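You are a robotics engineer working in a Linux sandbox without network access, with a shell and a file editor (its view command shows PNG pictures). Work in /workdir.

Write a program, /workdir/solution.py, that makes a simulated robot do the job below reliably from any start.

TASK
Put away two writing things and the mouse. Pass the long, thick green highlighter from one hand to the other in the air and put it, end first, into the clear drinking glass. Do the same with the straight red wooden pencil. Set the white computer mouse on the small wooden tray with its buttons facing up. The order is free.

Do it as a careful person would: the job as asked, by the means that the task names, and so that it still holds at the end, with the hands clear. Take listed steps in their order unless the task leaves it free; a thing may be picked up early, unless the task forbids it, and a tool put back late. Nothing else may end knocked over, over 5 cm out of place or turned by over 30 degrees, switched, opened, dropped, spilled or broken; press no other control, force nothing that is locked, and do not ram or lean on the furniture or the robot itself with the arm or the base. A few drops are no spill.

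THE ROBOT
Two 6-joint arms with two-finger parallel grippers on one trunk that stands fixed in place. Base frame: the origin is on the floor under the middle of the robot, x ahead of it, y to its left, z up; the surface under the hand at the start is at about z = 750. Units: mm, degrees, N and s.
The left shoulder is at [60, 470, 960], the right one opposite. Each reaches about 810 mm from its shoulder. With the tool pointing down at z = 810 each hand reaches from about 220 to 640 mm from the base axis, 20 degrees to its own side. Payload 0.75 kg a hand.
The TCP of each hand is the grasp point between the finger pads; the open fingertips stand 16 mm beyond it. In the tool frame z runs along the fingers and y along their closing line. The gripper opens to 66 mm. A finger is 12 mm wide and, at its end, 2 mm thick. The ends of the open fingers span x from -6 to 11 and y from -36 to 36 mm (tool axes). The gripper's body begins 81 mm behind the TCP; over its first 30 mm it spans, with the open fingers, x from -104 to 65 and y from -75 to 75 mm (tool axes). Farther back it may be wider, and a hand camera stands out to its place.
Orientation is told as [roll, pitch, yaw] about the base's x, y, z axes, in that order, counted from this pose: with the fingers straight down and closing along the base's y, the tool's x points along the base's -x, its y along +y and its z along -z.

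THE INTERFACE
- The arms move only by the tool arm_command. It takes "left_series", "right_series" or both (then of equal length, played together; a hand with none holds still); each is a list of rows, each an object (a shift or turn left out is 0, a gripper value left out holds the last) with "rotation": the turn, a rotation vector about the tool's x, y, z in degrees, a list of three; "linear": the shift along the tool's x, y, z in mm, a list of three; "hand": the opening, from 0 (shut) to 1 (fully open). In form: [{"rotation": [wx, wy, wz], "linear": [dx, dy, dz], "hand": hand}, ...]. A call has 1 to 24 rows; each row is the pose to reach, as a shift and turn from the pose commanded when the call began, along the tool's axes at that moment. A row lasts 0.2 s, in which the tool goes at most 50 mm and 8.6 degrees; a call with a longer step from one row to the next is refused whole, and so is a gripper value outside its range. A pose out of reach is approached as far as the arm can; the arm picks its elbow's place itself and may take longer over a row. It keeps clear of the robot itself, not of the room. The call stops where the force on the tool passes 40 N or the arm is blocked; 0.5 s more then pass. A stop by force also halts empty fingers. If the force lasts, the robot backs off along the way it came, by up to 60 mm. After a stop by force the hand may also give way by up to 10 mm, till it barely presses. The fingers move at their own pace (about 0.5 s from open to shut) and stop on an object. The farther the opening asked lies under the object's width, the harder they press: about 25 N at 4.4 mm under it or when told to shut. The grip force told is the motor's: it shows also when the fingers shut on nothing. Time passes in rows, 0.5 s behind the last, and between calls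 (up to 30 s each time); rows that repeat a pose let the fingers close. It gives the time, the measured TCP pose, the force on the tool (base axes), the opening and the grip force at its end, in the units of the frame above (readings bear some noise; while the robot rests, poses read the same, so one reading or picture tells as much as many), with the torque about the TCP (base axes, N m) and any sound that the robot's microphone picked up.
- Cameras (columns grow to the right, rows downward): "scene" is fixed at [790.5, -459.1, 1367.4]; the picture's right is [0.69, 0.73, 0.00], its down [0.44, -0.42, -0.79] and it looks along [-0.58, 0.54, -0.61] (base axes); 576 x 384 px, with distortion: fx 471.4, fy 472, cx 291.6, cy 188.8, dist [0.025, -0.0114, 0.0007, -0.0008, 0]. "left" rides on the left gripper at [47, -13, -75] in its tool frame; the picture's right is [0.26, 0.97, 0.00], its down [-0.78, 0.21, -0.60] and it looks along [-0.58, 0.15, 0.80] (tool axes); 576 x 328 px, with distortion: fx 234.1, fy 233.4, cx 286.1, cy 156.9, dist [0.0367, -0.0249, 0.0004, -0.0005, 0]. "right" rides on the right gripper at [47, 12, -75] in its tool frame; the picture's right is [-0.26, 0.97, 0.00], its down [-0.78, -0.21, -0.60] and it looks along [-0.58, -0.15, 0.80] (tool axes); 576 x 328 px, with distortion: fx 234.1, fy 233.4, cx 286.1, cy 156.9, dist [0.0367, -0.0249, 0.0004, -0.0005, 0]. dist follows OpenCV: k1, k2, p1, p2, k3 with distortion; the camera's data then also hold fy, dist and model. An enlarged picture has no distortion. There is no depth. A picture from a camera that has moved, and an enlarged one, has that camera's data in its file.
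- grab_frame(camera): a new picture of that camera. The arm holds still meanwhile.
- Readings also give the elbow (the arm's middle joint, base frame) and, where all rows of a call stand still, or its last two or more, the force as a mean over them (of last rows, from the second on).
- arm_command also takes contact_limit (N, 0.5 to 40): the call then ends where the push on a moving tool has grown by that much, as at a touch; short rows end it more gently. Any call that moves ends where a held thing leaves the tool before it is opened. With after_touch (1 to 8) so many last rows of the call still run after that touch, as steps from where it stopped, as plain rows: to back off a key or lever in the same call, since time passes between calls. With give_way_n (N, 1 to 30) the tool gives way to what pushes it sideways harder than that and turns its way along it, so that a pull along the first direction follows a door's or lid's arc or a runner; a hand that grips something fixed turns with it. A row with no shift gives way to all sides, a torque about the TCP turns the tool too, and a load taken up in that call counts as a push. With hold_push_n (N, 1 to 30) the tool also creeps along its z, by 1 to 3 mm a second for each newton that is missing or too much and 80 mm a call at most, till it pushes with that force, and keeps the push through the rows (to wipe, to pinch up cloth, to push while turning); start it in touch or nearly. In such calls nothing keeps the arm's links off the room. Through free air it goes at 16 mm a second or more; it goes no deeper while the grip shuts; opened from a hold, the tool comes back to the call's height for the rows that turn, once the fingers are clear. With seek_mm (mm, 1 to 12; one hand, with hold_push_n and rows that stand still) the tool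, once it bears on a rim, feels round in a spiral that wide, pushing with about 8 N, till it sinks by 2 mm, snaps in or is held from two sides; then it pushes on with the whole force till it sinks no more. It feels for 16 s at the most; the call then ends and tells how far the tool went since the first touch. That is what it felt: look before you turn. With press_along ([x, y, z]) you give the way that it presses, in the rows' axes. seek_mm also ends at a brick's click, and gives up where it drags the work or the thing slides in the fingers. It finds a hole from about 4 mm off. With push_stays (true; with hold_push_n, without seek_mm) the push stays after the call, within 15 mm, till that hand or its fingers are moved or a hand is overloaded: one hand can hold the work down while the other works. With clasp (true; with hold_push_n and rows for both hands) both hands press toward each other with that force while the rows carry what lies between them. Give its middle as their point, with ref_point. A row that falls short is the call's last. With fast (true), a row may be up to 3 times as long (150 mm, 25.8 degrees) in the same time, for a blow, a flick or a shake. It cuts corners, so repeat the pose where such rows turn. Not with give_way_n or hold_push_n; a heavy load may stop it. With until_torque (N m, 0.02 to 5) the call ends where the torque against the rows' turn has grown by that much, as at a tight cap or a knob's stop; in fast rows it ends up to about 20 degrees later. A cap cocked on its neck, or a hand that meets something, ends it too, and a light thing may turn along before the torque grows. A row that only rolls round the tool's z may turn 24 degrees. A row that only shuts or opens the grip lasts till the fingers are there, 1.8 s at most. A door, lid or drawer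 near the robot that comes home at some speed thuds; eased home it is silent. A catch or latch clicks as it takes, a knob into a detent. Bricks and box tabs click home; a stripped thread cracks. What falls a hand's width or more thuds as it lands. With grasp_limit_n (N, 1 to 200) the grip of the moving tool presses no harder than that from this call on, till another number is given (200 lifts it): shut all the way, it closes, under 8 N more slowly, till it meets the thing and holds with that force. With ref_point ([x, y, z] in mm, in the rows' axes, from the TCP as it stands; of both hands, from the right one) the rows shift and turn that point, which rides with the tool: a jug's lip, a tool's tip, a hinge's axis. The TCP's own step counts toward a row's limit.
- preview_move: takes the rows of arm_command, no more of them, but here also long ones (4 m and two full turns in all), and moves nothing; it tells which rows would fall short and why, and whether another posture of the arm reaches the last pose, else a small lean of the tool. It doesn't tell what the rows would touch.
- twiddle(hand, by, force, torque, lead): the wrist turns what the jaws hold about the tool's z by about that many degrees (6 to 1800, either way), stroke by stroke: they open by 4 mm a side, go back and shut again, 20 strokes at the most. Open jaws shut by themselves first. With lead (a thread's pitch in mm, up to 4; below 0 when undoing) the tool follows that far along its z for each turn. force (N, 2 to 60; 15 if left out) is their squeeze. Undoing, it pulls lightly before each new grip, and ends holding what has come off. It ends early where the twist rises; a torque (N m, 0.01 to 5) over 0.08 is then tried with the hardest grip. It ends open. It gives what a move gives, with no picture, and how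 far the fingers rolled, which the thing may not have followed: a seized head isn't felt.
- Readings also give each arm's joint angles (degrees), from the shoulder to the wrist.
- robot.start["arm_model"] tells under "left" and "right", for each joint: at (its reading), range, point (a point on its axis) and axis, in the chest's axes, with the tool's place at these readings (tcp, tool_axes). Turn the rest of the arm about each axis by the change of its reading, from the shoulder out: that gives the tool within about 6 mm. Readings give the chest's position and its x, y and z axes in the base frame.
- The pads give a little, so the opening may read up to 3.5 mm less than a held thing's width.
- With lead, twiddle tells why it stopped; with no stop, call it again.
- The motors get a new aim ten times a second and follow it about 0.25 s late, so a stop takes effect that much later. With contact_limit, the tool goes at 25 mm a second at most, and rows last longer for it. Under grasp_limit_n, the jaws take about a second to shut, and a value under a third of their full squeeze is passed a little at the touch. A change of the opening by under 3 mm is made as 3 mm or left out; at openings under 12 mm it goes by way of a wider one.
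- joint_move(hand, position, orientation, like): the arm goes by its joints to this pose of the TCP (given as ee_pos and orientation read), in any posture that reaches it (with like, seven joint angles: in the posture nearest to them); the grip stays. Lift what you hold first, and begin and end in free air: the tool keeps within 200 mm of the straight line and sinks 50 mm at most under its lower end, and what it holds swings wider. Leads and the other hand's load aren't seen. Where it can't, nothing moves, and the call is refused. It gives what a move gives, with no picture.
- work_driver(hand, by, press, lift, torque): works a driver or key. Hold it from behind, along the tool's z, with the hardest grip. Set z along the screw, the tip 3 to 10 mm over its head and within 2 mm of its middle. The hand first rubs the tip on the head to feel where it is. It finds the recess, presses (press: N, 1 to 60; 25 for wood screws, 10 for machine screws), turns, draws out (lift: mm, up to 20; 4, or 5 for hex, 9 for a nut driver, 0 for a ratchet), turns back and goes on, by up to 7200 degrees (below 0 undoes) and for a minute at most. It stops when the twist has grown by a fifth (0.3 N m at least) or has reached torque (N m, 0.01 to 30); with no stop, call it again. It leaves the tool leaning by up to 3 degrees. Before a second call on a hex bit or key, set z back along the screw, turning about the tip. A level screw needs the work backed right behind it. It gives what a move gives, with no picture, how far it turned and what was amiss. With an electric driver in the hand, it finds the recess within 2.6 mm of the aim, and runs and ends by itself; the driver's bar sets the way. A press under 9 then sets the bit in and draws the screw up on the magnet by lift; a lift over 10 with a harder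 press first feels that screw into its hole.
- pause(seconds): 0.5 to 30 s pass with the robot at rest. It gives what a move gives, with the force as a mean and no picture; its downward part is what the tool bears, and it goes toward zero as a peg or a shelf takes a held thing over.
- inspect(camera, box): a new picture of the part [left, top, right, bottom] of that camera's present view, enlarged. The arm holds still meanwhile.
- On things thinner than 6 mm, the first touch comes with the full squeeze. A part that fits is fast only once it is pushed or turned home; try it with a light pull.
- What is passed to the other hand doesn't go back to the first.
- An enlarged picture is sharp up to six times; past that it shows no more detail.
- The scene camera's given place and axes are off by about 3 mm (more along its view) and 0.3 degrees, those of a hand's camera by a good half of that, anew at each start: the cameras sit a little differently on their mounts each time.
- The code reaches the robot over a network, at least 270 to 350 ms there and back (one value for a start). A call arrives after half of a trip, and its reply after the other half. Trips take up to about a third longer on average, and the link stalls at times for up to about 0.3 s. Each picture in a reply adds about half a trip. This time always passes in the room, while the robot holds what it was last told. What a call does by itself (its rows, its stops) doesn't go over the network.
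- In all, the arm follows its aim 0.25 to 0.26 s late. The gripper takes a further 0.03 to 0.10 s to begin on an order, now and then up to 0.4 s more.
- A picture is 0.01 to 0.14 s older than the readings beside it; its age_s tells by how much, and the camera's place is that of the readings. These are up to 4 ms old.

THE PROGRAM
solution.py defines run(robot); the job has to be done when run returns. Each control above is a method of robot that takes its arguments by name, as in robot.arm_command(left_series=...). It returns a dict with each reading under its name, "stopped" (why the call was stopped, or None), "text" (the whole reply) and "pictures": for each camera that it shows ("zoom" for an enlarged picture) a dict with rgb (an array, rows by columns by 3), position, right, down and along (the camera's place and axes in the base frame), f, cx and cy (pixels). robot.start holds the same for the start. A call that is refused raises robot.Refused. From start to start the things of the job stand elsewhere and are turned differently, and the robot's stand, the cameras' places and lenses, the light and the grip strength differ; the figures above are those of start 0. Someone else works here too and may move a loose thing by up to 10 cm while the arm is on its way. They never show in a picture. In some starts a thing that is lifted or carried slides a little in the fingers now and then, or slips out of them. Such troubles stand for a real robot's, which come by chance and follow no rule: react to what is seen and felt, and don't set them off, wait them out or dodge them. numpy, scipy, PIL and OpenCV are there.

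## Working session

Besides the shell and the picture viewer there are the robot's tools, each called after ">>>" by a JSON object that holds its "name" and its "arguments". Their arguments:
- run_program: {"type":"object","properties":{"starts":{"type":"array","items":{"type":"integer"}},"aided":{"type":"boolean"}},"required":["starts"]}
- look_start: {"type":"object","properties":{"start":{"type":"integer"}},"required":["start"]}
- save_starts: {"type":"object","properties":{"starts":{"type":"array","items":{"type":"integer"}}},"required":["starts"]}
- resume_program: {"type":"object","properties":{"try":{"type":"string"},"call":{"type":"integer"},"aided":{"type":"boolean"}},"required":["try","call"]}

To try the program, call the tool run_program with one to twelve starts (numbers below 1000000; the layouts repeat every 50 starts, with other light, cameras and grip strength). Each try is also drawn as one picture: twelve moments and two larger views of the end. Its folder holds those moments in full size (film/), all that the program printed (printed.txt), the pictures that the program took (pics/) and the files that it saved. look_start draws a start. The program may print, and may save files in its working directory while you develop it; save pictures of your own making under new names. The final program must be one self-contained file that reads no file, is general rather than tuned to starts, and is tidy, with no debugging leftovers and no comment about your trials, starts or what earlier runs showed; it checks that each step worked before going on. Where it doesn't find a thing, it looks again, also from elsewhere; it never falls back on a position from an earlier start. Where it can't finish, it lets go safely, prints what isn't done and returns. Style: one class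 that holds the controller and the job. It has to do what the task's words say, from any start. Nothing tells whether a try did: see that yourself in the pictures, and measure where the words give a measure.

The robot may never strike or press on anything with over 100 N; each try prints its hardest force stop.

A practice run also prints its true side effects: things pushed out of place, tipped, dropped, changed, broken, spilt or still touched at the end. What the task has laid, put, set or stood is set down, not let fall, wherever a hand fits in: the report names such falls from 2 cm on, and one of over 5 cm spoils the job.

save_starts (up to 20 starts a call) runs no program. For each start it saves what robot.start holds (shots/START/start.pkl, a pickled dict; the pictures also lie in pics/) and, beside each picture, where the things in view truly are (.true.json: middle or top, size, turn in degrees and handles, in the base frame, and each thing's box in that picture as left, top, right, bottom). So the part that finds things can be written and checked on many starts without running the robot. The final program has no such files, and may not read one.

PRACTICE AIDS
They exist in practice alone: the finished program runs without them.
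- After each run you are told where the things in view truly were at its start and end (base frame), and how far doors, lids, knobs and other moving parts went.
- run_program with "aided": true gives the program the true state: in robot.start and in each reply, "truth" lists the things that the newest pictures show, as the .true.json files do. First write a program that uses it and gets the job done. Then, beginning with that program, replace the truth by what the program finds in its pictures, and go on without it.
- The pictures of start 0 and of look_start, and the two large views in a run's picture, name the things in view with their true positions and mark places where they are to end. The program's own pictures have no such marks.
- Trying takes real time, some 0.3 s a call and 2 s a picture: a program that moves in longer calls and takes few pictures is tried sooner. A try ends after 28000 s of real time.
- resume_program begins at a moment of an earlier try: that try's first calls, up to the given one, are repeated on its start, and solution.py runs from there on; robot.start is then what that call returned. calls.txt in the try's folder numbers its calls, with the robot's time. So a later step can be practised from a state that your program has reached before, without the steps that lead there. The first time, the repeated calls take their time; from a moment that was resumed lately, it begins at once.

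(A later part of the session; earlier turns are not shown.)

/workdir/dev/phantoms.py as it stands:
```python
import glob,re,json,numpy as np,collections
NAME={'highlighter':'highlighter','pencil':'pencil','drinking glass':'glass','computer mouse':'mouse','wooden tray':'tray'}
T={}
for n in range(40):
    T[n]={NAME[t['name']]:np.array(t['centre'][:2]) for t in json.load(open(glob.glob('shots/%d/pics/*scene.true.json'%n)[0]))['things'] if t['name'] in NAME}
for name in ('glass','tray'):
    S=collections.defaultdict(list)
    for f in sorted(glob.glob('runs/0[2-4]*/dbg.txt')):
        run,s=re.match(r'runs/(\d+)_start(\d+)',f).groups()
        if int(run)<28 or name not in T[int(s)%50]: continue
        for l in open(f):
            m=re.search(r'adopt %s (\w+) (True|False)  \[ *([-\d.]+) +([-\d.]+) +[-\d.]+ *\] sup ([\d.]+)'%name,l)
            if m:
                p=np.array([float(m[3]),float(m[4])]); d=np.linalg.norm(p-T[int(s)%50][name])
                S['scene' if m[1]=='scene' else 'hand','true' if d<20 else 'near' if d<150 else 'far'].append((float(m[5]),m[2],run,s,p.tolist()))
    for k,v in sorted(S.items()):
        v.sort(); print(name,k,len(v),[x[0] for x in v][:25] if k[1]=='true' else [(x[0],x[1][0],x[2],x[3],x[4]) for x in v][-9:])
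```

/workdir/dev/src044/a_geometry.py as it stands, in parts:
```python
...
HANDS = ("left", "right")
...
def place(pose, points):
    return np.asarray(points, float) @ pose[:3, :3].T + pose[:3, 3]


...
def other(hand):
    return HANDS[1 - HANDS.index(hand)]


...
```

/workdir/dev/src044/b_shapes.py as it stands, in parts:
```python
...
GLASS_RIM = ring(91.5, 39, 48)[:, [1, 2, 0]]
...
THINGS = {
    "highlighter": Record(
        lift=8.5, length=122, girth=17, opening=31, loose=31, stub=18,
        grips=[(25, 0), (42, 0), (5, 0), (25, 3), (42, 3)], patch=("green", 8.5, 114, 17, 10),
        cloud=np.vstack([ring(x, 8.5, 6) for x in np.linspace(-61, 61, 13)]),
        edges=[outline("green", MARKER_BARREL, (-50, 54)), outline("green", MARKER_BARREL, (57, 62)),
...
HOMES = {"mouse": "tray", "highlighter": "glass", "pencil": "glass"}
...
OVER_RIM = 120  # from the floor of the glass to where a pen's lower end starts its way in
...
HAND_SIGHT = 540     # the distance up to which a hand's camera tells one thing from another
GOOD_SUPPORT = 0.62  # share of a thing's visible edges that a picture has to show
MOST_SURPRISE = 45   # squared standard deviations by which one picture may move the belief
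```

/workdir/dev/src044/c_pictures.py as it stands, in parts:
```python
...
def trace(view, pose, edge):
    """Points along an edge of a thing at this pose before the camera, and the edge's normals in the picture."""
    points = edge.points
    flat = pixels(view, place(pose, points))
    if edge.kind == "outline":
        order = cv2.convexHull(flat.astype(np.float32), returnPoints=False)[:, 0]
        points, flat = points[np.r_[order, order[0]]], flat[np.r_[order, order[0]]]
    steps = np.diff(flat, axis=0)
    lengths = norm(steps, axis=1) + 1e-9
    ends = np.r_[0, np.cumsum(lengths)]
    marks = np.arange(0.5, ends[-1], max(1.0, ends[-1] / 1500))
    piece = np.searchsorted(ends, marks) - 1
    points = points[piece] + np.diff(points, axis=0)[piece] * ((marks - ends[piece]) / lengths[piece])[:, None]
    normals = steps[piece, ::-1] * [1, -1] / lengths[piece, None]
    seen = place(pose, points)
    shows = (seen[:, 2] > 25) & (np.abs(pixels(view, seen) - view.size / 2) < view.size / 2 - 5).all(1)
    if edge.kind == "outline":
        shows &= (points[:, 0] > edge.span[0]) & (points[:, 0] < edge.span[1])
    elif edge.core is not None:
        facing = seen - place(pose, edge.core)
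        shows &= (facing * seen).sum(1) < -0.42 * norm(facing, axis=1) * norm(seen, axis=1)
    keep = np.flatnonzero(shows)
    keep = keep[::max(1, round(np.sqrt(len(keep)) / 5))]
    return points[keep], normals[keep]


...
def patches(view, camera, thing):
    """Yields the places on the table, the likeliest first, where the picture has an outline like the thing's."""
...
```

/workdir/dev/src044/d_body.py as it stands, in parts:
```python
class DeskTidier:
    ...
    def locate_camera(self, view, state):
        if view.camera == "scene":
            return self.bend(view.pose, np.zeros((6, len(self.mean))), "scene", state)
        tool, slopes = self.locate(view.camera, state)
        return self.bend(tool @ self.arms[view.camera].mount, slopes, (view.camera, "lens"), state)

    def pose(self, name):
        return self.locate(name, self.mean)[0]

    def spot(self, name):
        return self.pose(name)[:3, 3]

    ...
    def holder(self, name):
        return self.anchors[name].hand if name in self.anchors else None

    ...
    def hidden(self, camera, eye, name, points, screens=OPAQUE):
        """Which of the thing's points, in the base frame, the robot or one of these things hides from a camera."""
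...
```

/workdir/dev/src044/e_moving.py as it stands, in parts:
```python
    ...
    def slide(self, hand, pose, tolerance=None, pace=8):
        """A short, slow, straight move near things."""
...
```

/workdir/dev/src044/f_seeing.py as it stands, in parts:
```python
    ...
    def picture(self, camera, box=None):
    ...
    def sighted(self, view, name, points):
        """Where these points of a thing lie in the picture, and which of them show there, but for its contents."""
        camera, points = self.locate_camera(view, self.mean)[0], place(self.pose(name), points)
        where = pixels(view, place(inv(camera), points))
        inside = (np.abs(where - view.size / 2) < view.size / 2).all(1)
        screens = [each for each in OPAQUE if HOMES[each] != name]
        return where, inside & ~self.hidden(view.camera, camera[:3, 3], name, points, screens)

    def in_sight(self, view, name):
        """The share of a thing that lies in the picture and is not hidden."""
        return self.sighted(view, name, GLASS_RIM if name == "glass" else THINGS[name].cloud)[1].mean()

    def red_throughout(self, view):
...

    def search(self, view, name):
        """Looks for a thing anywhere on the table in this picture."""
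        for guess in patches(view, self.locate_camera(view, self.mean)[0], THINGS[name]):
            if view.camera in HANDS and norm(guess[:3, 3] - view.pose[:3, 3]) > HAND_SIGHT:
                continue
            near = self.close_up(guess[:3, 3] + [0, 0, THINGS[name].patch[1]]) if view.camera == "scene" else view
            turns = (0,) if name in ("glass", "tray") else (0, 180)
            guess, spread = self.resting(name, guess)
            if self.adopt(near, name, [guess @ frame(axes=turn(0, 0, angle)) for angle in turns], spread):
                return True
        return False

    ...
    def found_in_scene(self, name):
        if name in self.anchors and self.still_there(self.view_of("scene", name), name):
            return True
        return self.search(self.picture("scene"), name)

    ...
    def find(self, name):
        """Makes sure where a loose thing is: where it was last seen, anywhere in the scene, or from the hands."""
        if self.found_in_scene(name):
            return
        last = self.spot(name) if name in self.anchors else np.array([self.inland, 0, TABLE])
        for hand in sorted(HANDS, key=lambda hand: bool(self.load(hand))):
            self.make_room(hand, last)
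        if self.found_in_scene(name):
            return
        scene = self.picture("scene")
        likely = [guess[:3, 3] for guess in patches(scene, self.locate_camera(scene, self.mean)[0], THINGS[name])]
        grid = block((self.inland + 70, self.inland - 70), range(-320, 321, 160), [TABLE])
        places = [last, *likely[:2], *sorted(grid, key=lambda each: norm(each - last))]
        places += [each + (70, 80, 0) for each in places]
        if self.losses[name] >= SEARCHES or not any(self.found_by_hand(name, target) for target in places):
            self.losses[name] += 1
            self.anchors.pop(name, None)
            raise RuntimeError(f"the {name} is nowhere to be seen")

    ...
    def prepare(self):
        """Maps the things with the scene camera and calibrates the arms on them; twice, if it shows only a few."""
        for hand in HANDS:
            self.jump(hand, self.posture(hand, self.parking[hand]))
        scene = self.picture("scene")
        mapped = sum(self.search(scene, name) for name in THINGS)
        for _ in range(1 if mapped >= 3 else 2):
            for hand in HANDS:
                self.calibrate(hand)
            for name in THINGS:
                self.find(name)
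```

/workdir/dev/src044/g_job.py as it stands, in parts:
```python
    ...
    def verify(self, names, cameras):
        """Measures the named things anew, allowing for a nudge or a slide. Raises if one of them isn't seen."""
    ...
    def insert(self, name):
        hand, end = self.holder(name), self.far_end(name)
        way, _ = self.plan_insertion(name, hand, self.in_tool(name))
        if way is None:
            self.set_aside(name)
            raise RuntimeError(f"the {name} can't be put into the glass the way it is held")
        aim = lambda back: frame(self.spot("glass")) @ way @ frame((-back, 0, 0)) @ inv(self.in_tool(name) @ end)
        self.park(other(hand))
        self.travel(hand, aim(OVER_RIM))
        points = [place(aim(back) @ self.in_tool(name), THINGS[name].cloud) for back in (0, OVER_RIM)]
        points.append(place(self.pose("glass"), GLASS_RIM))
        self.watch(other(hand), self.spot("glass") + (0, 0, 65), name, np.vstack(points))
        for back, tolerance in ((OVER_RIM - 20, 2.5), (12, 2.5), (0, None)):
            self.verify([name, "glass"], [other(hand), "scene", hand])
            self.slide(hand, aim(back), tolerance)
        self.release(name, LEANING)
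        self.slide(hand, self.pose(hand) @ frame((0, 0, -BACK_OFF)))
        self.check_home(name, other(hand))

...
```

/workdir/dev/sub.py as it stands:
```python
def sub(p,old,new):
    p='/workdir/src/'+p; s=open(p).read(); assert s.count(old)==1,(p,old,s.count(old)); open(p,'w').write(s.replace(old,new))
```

```bash
cd /workdir && python3 dev/phantoms.py; cat dev/sub.py; cat dev/tail.py
```

```text
glass ('hand', 'far') 2867 [(1.0, 'F', '030', '326', [726.0, -66.0]), (1.0, 'F', '030', '326', [726.0, 126.0]), (1.0, 'F', '030', '326', [728.0, -6.0]), (1.0, 'F', '030', '326', [728.0, -2.0]), (1.0, 'F', '030', '326', [728.0, -2.0]), (1.0, 'F', '030', '326', [738.0, -76.0]), (1.0, 'F', '030', '326', [738.0, 84.0]), (1.0, 'T', '030', '326', [704.0, -46.0]), (1.0, 'T', '030', '326', [738.0, 166.0])]
glass ('hand', 'near') 327 [(0.86, 'F', '030', '322', [626.0, 30.0]), (0.9, 'F', '030', '322', [704.0, -18.0]), (1.0, 'F', '030', '322', [514.0, -102.0]), (1.0, 'F', '030', '322', [668.0, -28.0]), (1.0, 'F', '030', '322', [668.0, -28.0]), (1.0, 'F', '030', '326', [530.0, -18.0]), (1.0, 'F', '030', '326', [542.0, -6.0]), (1.0, 'F', '030', '326', [590.0, -118.0]), (1.0, 'F', '030', '326', [596.0, -72.0])]
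glass ('hand', 'true') 5 [0.26, 0.5, 0.78, 0.9, 0.96]
glass ('scene', 'far') 393 [(0.53, 'F', '032', '351', [726.0, 66.0]), (0.53, 'F', '036', '351', [726.0, 68.0]), (0.54, 'F', '035', '351', [726.0, 68.0]), (0.54, 'F', '035', '351', [726.0, 68.0]), (0.54, 'F', '037', '32', [364.0, -148.0]), (0.62, 'F', '044', '520', [726.0, -280.0]), (0.7, 'F', '033', '416', [620.0, 238.0]), (0.72, 'T', '044', '520', [726.0, -280.0]), (0.73, 'F', '035', '152', [734.0, -240.0])]
glass ('scene', 'near') 25 [(0.17, 'F', '035', '201', [324.0, -140.0]), (0.32, 'F', '035', '152', [494.0, -110.0]), (0.34, 'F', '032', '370', [444.0, -190.0]), (0.45, 'F', '044', '516', [428.0, -152.0]), (0.5, 'F', '030', '322', [596.0, -72.0]), (0.91, 'T', '030', '325', [518.0, -154.0]), (0.95, 'T', '031', '326', [574.0, -146.0]), (0.97, 'T', '036', '351', [444.0, -88.0]), (1.0, 'T', '033', '401', [432.0, 14.0])]
glass ('scene', 'true') 135 [0.0, 0.0, 0.0, 0.0, 0.77, 0.8, 0.81, 0.85, 0.86, 0.87, 0.88, 0.89, 0.9, 0.9, 0.91, 0.91, 0.94, 0.94, 0.94, 0.95, 0.95, 0.95, 0.95, 0.95, 0.95]
tray ('scene', 'far') 6 [(0.25, 'F', '028', '210', [610.0, -212.0]), (0.35, 'F', '036', '378', [596.0, -236.0]), (0.36, 'F', '028', '210', [642.0, -314.0]), (0.44, 'F', '033', '402', [214.0, -368.0]), (0.47, 'F', '033', '402', [212.0, -418.0]), (0.52, 'F', '033', '402', [214.0, -326.0])]
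tray ('scene', 'near') 3 [(0.26, 'F', '036', '378', [354.0, -188.0]), (0.32, 'F', '028', '210', [534.0, -228.0]), (0.43, 'F', '036', '378', [262.0, -240.0])]
tray ('scene', 'true') 117 [0.86, 0.87, 0.9, 0.9, 0.91, 0.91, 0.91, 0.91, 0.92, 0.92, 0.93, 0.93, 0.93, 0.95, 0.95, 0.95, 0.96, 0.96, 0.96, 0.97, 0.97, 0.97, 0.97, 0.97, 0.97]
def sub(p,old,new):
    p='/workdir/src/'+p; s=open(p).read(); assert s.count(old)==1,(p,old,s.count(old)); open(p,'w').write(s.replace(old,new))


# ======== development only ========
import pickle, time, traceback
np.set_printoptions(suppress=True, precision=1, linewidth=220)
_NAME={'highlighter':'highlighter','pencil':'pencil','drinking glass':'glass','computer mouse':'mouse','wooden tray':'tray'}
class _Tap:
    def __init__(s, r): s.r=r; s.start=r.start; s.Refused=r.Refused; s.n=0; s.log=[('start',{},r.start)]; s.truth={}; s.t=0
    def __getattr__(s, k):
        def f(**kw):
            s.n+=1; rep=getattr(s.r,k)(**kw); s.t=rep.get('time',s.t)
            s.log.append((k,kw,{a:b for a,b in rep.items() if a!='pictures'}))
            for t in rep.get('truth') or []:
                if t['name'] in _NAME: s.truth[_NAME[t['name']]]=t
            if rep.get('stopped'): _say('STOP',rep['stopped'])
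            return rep
        return f
_L=open('dbg.txt','w'); _S=Record(tap=None,depth=0)
def _say(*a): print('[%d %.0fs]'%(_S.tap.n,_S.tap.t),*a,file=_L,flush=True)
def _wrap(name, after):
    if not hasattr(DeskTidier,name): return
    f=getattr(DeskTidier,name)
    def g(self,*a,**k):
        t=time.process_time()
        try: r=f(self,*a,**k)
        except Exception as e: _say('  !!',name,[x for x in a if isinstance(x,str)],e); raise
        after(self,r,time.process_time()-t,*a,**k); return r
    setattr(DeskTidier,name,g)
def _moved(tag):
    def g(s,r,t,hand,pose,*a,**k):
        _say(tag,hand,pose[:3,3],'miss',(s.spot(hand)-pose[:3,3]),between(pose,s.pose(hand))[3:],'q',s.arms[hand].q.round().astype(int),'w',s.width(hand),'F',s.reading[hand+'_ft_force'],'cpu %.1f'%t)
    return g
for _n in ('travel','slide'): _wrap(_n,_moved(_n))
_wrap('send',lambda s,r,t,hand,aims: None)
_wrap('grip',lambda s,r,t,h,w:_say('grip',h,w,'->',s.width(h),s.reading[h+'_grip_force']))
_develop=develop
def develop(p):
    v=_develop(p); v.rgb=p['rgb']; v.first=None
    if p.get('dist') is not None: v.rgb=cv2.undistort(p['rgb'],np.array([[v.focal[0],0,v.centre[0]],[0,v.focal[1],v.centre[1]],[0,0,1]]),np.array(p['dist']))
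    return v
def _matched(s,f,t,v,names):
    if v.first is None or (list(names)==v.names and f.score>v.first.score):
        v.first=f; v.names=list(names); im=v.rgb[:,:,::-1].copy()
        for e in f.edges:
            for u,q in zip(e.where,e.quality): cv2.circle(im,(int(u[0]*8),int(u[1]*8)),6,(255,255,0) if q>.3 else (0,0,255),-1,cv2.LINE_AA,3)
        cv2.imwrite('fit_%03d.jpg'%_S.tap.n,im)
_wrap('match',_matched)
_absorb=DeskTidier.absorb
def absorb(s,v,names,**k):
    names=list(names); rel=lambda n:place(inv(s.pose(v.camera)) if v.camera in HANDS else np.eye(4),s.spot(n))
    b={n:rel(n) for n in names if n not in HANDS}; v.first=None; r=_absorb(s,v,names,**k); f=v.first
    _say('  see',v.camera,'sur %.0f'%f.surprise if f else '',' '.join('%s %.2f%s'%(n[:4],x,'' if n in HANDS else str(rel(n)-b[n]) if n in r else ' REJ') for n,x in sorted(f.support.items())) if f else '')
    for n in r:
        if n in s.anchors and s.holder(n):
            p=s.in_tool(n); t=_S.tap.truth.get(n)
            _say('     held',n[:4],p[:3,3],'ang %.1f'%np.degrees(np.arctan2(p[2,0],p[0,0])),('map-truth',s.spot(n)+s.pose(n)[:3,2]*10.5*(n=='mouse')-t['centre']) if t else '')
    return r
DeskTidier.absorb=absorb
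_wrap('adopt',lambda s,r,t,v,n,g,*a,**k:_say('  adopt',n,v.camera,r,'HOME' if k else '',g[0][:3,3],'sup %.2f'%v.first.support.get(n,0),(s.spot(n),s.pose(n)[:3,0].round(2).tolist()) if r else ''))
_wrap('prepare',lambda s,r,t:_say('CAL',[(s.mean[s.slots[h,'joints']],s.mean[s.slots[h,'lens']][:3]) for h in HANDS],{n[:4]:s.spot(n)[:2] for n in s.anchors},'cpu %.0f'%t))
for _n in ('push_mouse_inland','pick','hand_over','insert','set_aside','recover','find','put_mouse','check_home','verify','plan_meeting','plan_grasp'):
    _wrap(_n,lambda s,r,t,*a,_n=_n,**k:_n=='verify' or _say('DONE',_n,[x for x in a if isinstance(x,str)],'cpu %.0f'%t))
_wrap('take',lambda s,r,t,n,h,*a:_say('  attach',n,h,s.in_tool(n)[:3,3],s.in_tool(n)[:3,0].round(2).tolist()))
def run(robot):
    _S.tap=_Tap(robot)
    try:
        job=DeskTidier(_S.tap); job.work()
    except Exception:
        _say(traceback.format_exc()); print(traceback.format_exc()[-600:])
    pickle.dump(_S.tap.log,open('log.pkl','wb'))
```

```bash
cd /workdir && cat > /tmp/e.py <<'EOF'
import sys; sys.path.insert(0,'dev')
from sub import sub
sub('c_pictures.py', "< -0.42 * norm(facing", "< -GRAZING * norm(facing")
sub('b_shapes.py', """GOOD_SUPPORT = 0.62""", """GRAZING = 0.42       # sine of the flattest angle from which an edge on a surface shows
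MOST_MOVED = 140     # how far from its last place the scene camera looks for the glass or the tray
GOOD_SUPPORT = 0.62""")
sub('f_seeing.py', '''        """The share of a thing that lies in the picture and is not hidden."""
        return self.sighted(view, name, GLASS_RIM if name == "glass" else THINGS[name].cloud)[1].mean()
''', '''        """The share of a thing that shows in the picture. Of the glass only the rim does, and not edge-on."""
        if name != "glass":
            return self.sighted(view, name, THINGS[name].cloud)[1].mean()
        rays = view.pose[:3, 3] - place(self.pose(name), GLASS_RIM)
        return np.mean(self.sighted(view, name, GLASS_RIM)[1] & (rays[:, 2] > GRAZING * norm(rays, axis=1)))
''')
sub('f_seeing.py', '''    def search(self, view, name):
        """Looks for a thing anywhere on the table in this picture."""
        for guess in patches(view, self.locate_camera(view, self.mean)[0], THINGS[name]):
            if view.camera in HANDS and norm(guess[:3, 3] - view.pose[:3, 3]) > HAND_SIGHT:
                continue
''', '''    def plausible(self, view, name, spot):
        """Whether this camera is to be believed if it shows the thing at this place."""
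        if view.camera in HANDS:
            return norm(spot - view.pose[:3, 3]) < HAND_SIGHT
        return name in HOMES or name not in self.anchors or norm(spot - self.spot(name)) < MOST_MOVED

    def search(self, view, name):
        """Looks for a thing anywhere on the table in this picture."""
        for guess in patches(view, self.locate_camera(view, self.mean)[0], THINGS[name]):
            if not self.plausible(view, name, guess[:3, 3]):
                continue
''')
sub('f_seeing.py', '''        if self.found_in_scene(name):
            return
        scene = self.picture("scene")
        likely''', '''        if not self.found_in_scene(name):
            self.hunt(name, last)

    def hunt(self, name, last):
        """Searches the table with the hands' cameras, beginning at this place. Raises if the thing isn't found."""
        scene = self.picture("scene")
        likely''')
sub('f_seeing.py', '''            for name in THINGS:
                self.find(name)
''', '''            for name in THINGS:
                self.find(name)
        self.hunt("glass", self.spot("glass"))  # from the scene camera alone, a loop of cable may pass for its rim
''')
sub('g_job.py', '''        for back, tolerance in ((OVER_RIM - 20, 2.5), (12, 2.5), (0, None)):
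            self.verify([name, "glass"], [other(hand), "scene", hand])
            self.slide(hand, aim(back), tolerance)
        self.release''', '''        entry = self.pose(hand)
        try:
            for back, tolerance in ((OVER_RIM - 20, 2.5), (12, 2.5), (0, None)):
                self.verify([name, "glass"], [other(hand), "scene", hand])
                self.slide(hand, aim(back), tolerance)
        except RuntimeError:
            if self.holder(name):
                self.slide(hand, entry)
            raise
        self.release''')
EOF
python3 /tmp/e.py && ./build.sh && sed -n '/def find/,/def calibrate/p' src/f_seeing.py && cat dev/plan.py
```

```text
    def find(self, name):
        """Makes sure where a loose thing is: where it was last seen, anywhere in the scene, or from the hands."""
        if self.found_in_scene(name):
            return
        last = self.spot(name) if name in self.anchors else np.array([self.inland, 0, TABLE])
        for hand in sorted(HANDS, key=lambda hand: bool(self.load(hand))):
            self.make_room(hand, last)
        if not self.found_in_scene(name):
            self.hunt(name, last)

    def hunt(self, name, last):
        """Searches the table with the hands' cameras, beginning at this place. Raises if the thing isn't found."""
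        scene = self.picture("scene")
        likely = [guess[:3, 3] for guess in patches(scene, self.locate_camera(scene, self.mean)[0], THINGS[name])]
        grid = block((self.inland + 70, self.inland - 70), range(-320, 321, 160), [TABLE])
        places = [last, *likely[:2], *sorted(grid, key=lambda each: norm(each - last))]
        places += [each + (70, 80, 0) for each in places]
        if self.losses[name] >= SEARCHES or not any(self.found_by_hand(name, target) for target in places):
            self.losses[name] += 1
            self.anchors.pop(name, None)
            raise RuntimeError(f"the {name} is nowhere to be seen")

    def calibrate(self, hand):
"""offline planning over synthetic layouts: python3 dev/plan.py FIRST LAST [srcdir]"""
import os; os.environ['OMP_NUM_THREADS']='1'; os.environ['OPENBLAS_NUM_THREADS']='1'
import sys,glob,json,pickle,copy,time,io,contextlib,numpy as np
from multiprocessing import Pool
SRC=sys.argv[3] if len(sys.argv)>3 else 'src'
exec(''.join(open(f).read() for f in sorted(glob.glob(SRC+'/[a-g]_*.py'))))
cv2.setNumThreads(1)
np.set_printoptions(suppress=True, precision=1, linewidth=220)
NAME={'highlighter':'highlighter','pencil':'pencil','drinking glass':'glass','computer mouse':'mouse','wooden tray':'tray'}
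def real(n):
    T=json.load(open(glob.glob('shots/%d/pics/*scene.true.json'%n)[0]))['things']
    L={NAME[t['name']]:[*t['centre'][:2],t['yaw']+90*(t['name']=='computer mouse')] for t in T if t['name'] in NAME}
    c=[t['centre'] for t in T if t['name']=='cassette']
    return L,(np.array(c[0][:2])-(565,200) if c else None)
R=[real(n) for n in range(40)]
def pose_of(n,v): return frame((v[0],v[1],TABLE+THINGS[n].lift),turn(0,0,v[2]))
def gaps(L):
    C={n:place(pose_of(n,v),THINGS[n].cloud)[:,:2] for n,v in L.items()}
    return min(cdist(C[a],C[b]).min() for a,b in itertools.combinations(C,2)), min(c[:,0].min() for c in C.values())
K=[(L,o) for L,o in R if o is not None]
def synthetic(seed):
    rng=np.random.default_rng(seed); off=np.array([rng.choice([-50,0,50],p=[.15,.5,.35]),rng.choice([0,-50,-100])])
    while True:
        L={}
        for n in THINGS:
            l,o=K[rng.integers(len(K))]; L[n]=[*(l[n][:2]-o+off+rng.normal(size=2)*(12,20)),rng.uniform(-180,180)]
        g,x=gaps(L)
        if g>18 and x>245+off[0] and np.hypot(*np.subtract(L['mouse'][:2],L['tray'][:2]))>100 and min(np.hypot(*np.subtract(L['glass'][:2],L[k][:2])) for k in ('mouse','tray'))>90: return L,250+off[0]
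def tight(seed):
    rng=np.random.default_rng(seed)
    for k in itertools.count(seed*1000):
        L,e=synthetic(k)
        if e!=200: continue
        n=rng.choice(os.environ['TIGHT'].split()); L[n][0]=200+rng.uniform(*{'tray':(51,70)}.get(n,(26,55))); L[n][2]=rng.choice([90,-90])+rng.uniform(-45,45)
        g,x=gaps(L)
        if g>18 and x>180 and min(np.hypot(*np.subtract(L['glass'][:2],L[k][:2])) for k in ('mouse','tray'))>90 and np.hypot(*np.subtract(L['mouse'][:2],L['tray'][:2]))>100: return L,200
class Fake:
    class Refused(Exception): pass
    def __init__(s,start): s.start=start
class Job(DeskTidier):
    def jump(s,hand,q): a=s.arms[hand]; a.q=np.array(q); a.sure=True
    def follow(s,hand,path):
        for q in path:
            s.arms[hand].q=np.array(q); n=s.load(hand)
            if n: p=s.spot(n); s.track.setdefault(n,[]).append((p[2]-TABLE,p[0]-s.true_edge,s.phase))
    def settle(s,*a): pass
    def grip(s,hand,w):
        s.reading[hand+'_grip_width']=w; s.reading[hand+'_grip_force']=0
    def take(s,name,hand):
        s.grip(hand,THINGS[name].girth-1); s.attach(name,inv(s.pose(hand))@s.pose(name),GRIPPED,hand)
    def verify(s,*a): pass
    def find(s,n): pass
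    def found_in_scene(s,n): return True
    def picture(s,*a): return None
    def push_mouse_inland(s): s.notes.append('push'); super().push_mouse_inland()
    def set_aside(s,n): s.notes.append('aside '+n); super().set_aside(n)
    def detours(s,hand,a,b):
        for k,v in enumerate(super().detours(hand,a,b)): s.k=k; yield v
    def check_home(s,n,c):
        if n in s.done: return
        if n in PENS:
            P=s.home_poses(n); s.lay(n,min(P,key=lambda p:norm(p[:3,3]-s.spot(n))))
        s.done.add(n)
    def recover(s,n):
        for step,hand in itertools.product((s.back_away,s.park),[h for h in HANDS if not s.load(h)]): s.attempt(step,hand)
    def prepare(s):
        for h in HANDS: s.jump(h,s.posture(h,s.parking[h]))
def one(k):
    if k<40 or os.environ.get('LAYOUT'):
        L,o=R[int(os.environ.get('LAYOUT',k))]; edge=250+o[0] if o is not None else 300
    elif os.environ.get('TIGHT'): L,edge=tight(k)
    else: L,edge=synthetic(k)
    st=pickle.load(open('shots/%d/start.pkl'%{200:24,250:0,300:3}[edge],'rb'))
    j=Job(Fake(st)); j.reading=dict(j.reading); j.track={}; j.notes=[]; j.phase=0; j.true_edge=edge
    rng=np.random.default_rng(k)
    if os.environ.get('DRAWN'):
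        for h in HANDS: sh=j.arms[h].shoulder; j.parking[h]=frame(sh, turn(0, 0, 50 * np.sign(sh[1]))) @ frame((220, 0, 120), DOWN)
    for h in HANDS: j.mean[j.slots[h,'joints']]=rng.normal(size=6)*np.array([1.3,.8,.8,2.5,1.8,2.5])*float(os.environ.get('OFF',1))
    for n,v in L.items(): j.lay(n,pose_of(n,v))
    if not hasattr(j,'edge'): j.inland=np.mean([v[0] for v in L.values()])
    t=time.process_time(); out=io.StringIO()
    with contextlib.redirect_stdout(out): j.work()
    m=np.array(j.track.get('mouse',[(0,0,0)]))
    return k,out.getvalue().strip().split('\n'),j.notes,round(m[:,0].max()),round(m[:,1].min()),round(time.process_time()-t),{n:np.round(v).astype(int).tolist() for n,v in L.items()},edge
if __name__=='__main__':
    with Pool(2) as p:
        res=[]
        for r in p.imap_unordered(one,range(int(sys.argv[1]),int(sys.argv[2]))):
            res.append(r)
            if len(r[1])>1 or r[2] or r[3]>55 or r[4]<20: print(r[0],r[1][-4:] if len(r[1])>1 else '',r[2],'mouse z',r[3],'x',r[4],'cpu',r[5],r[6] if len(r[1])>1 or r[3]>55 else '',r[7],flush=True)
    print(len(res),'done',sum(r[1][-1].startswith('All') for r in res),'high',sum(r[3]>55 for r in res),'aside',sum(bool(r[2]) for r in res),'cpu',np.mean([r[5] for r in res]))
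```

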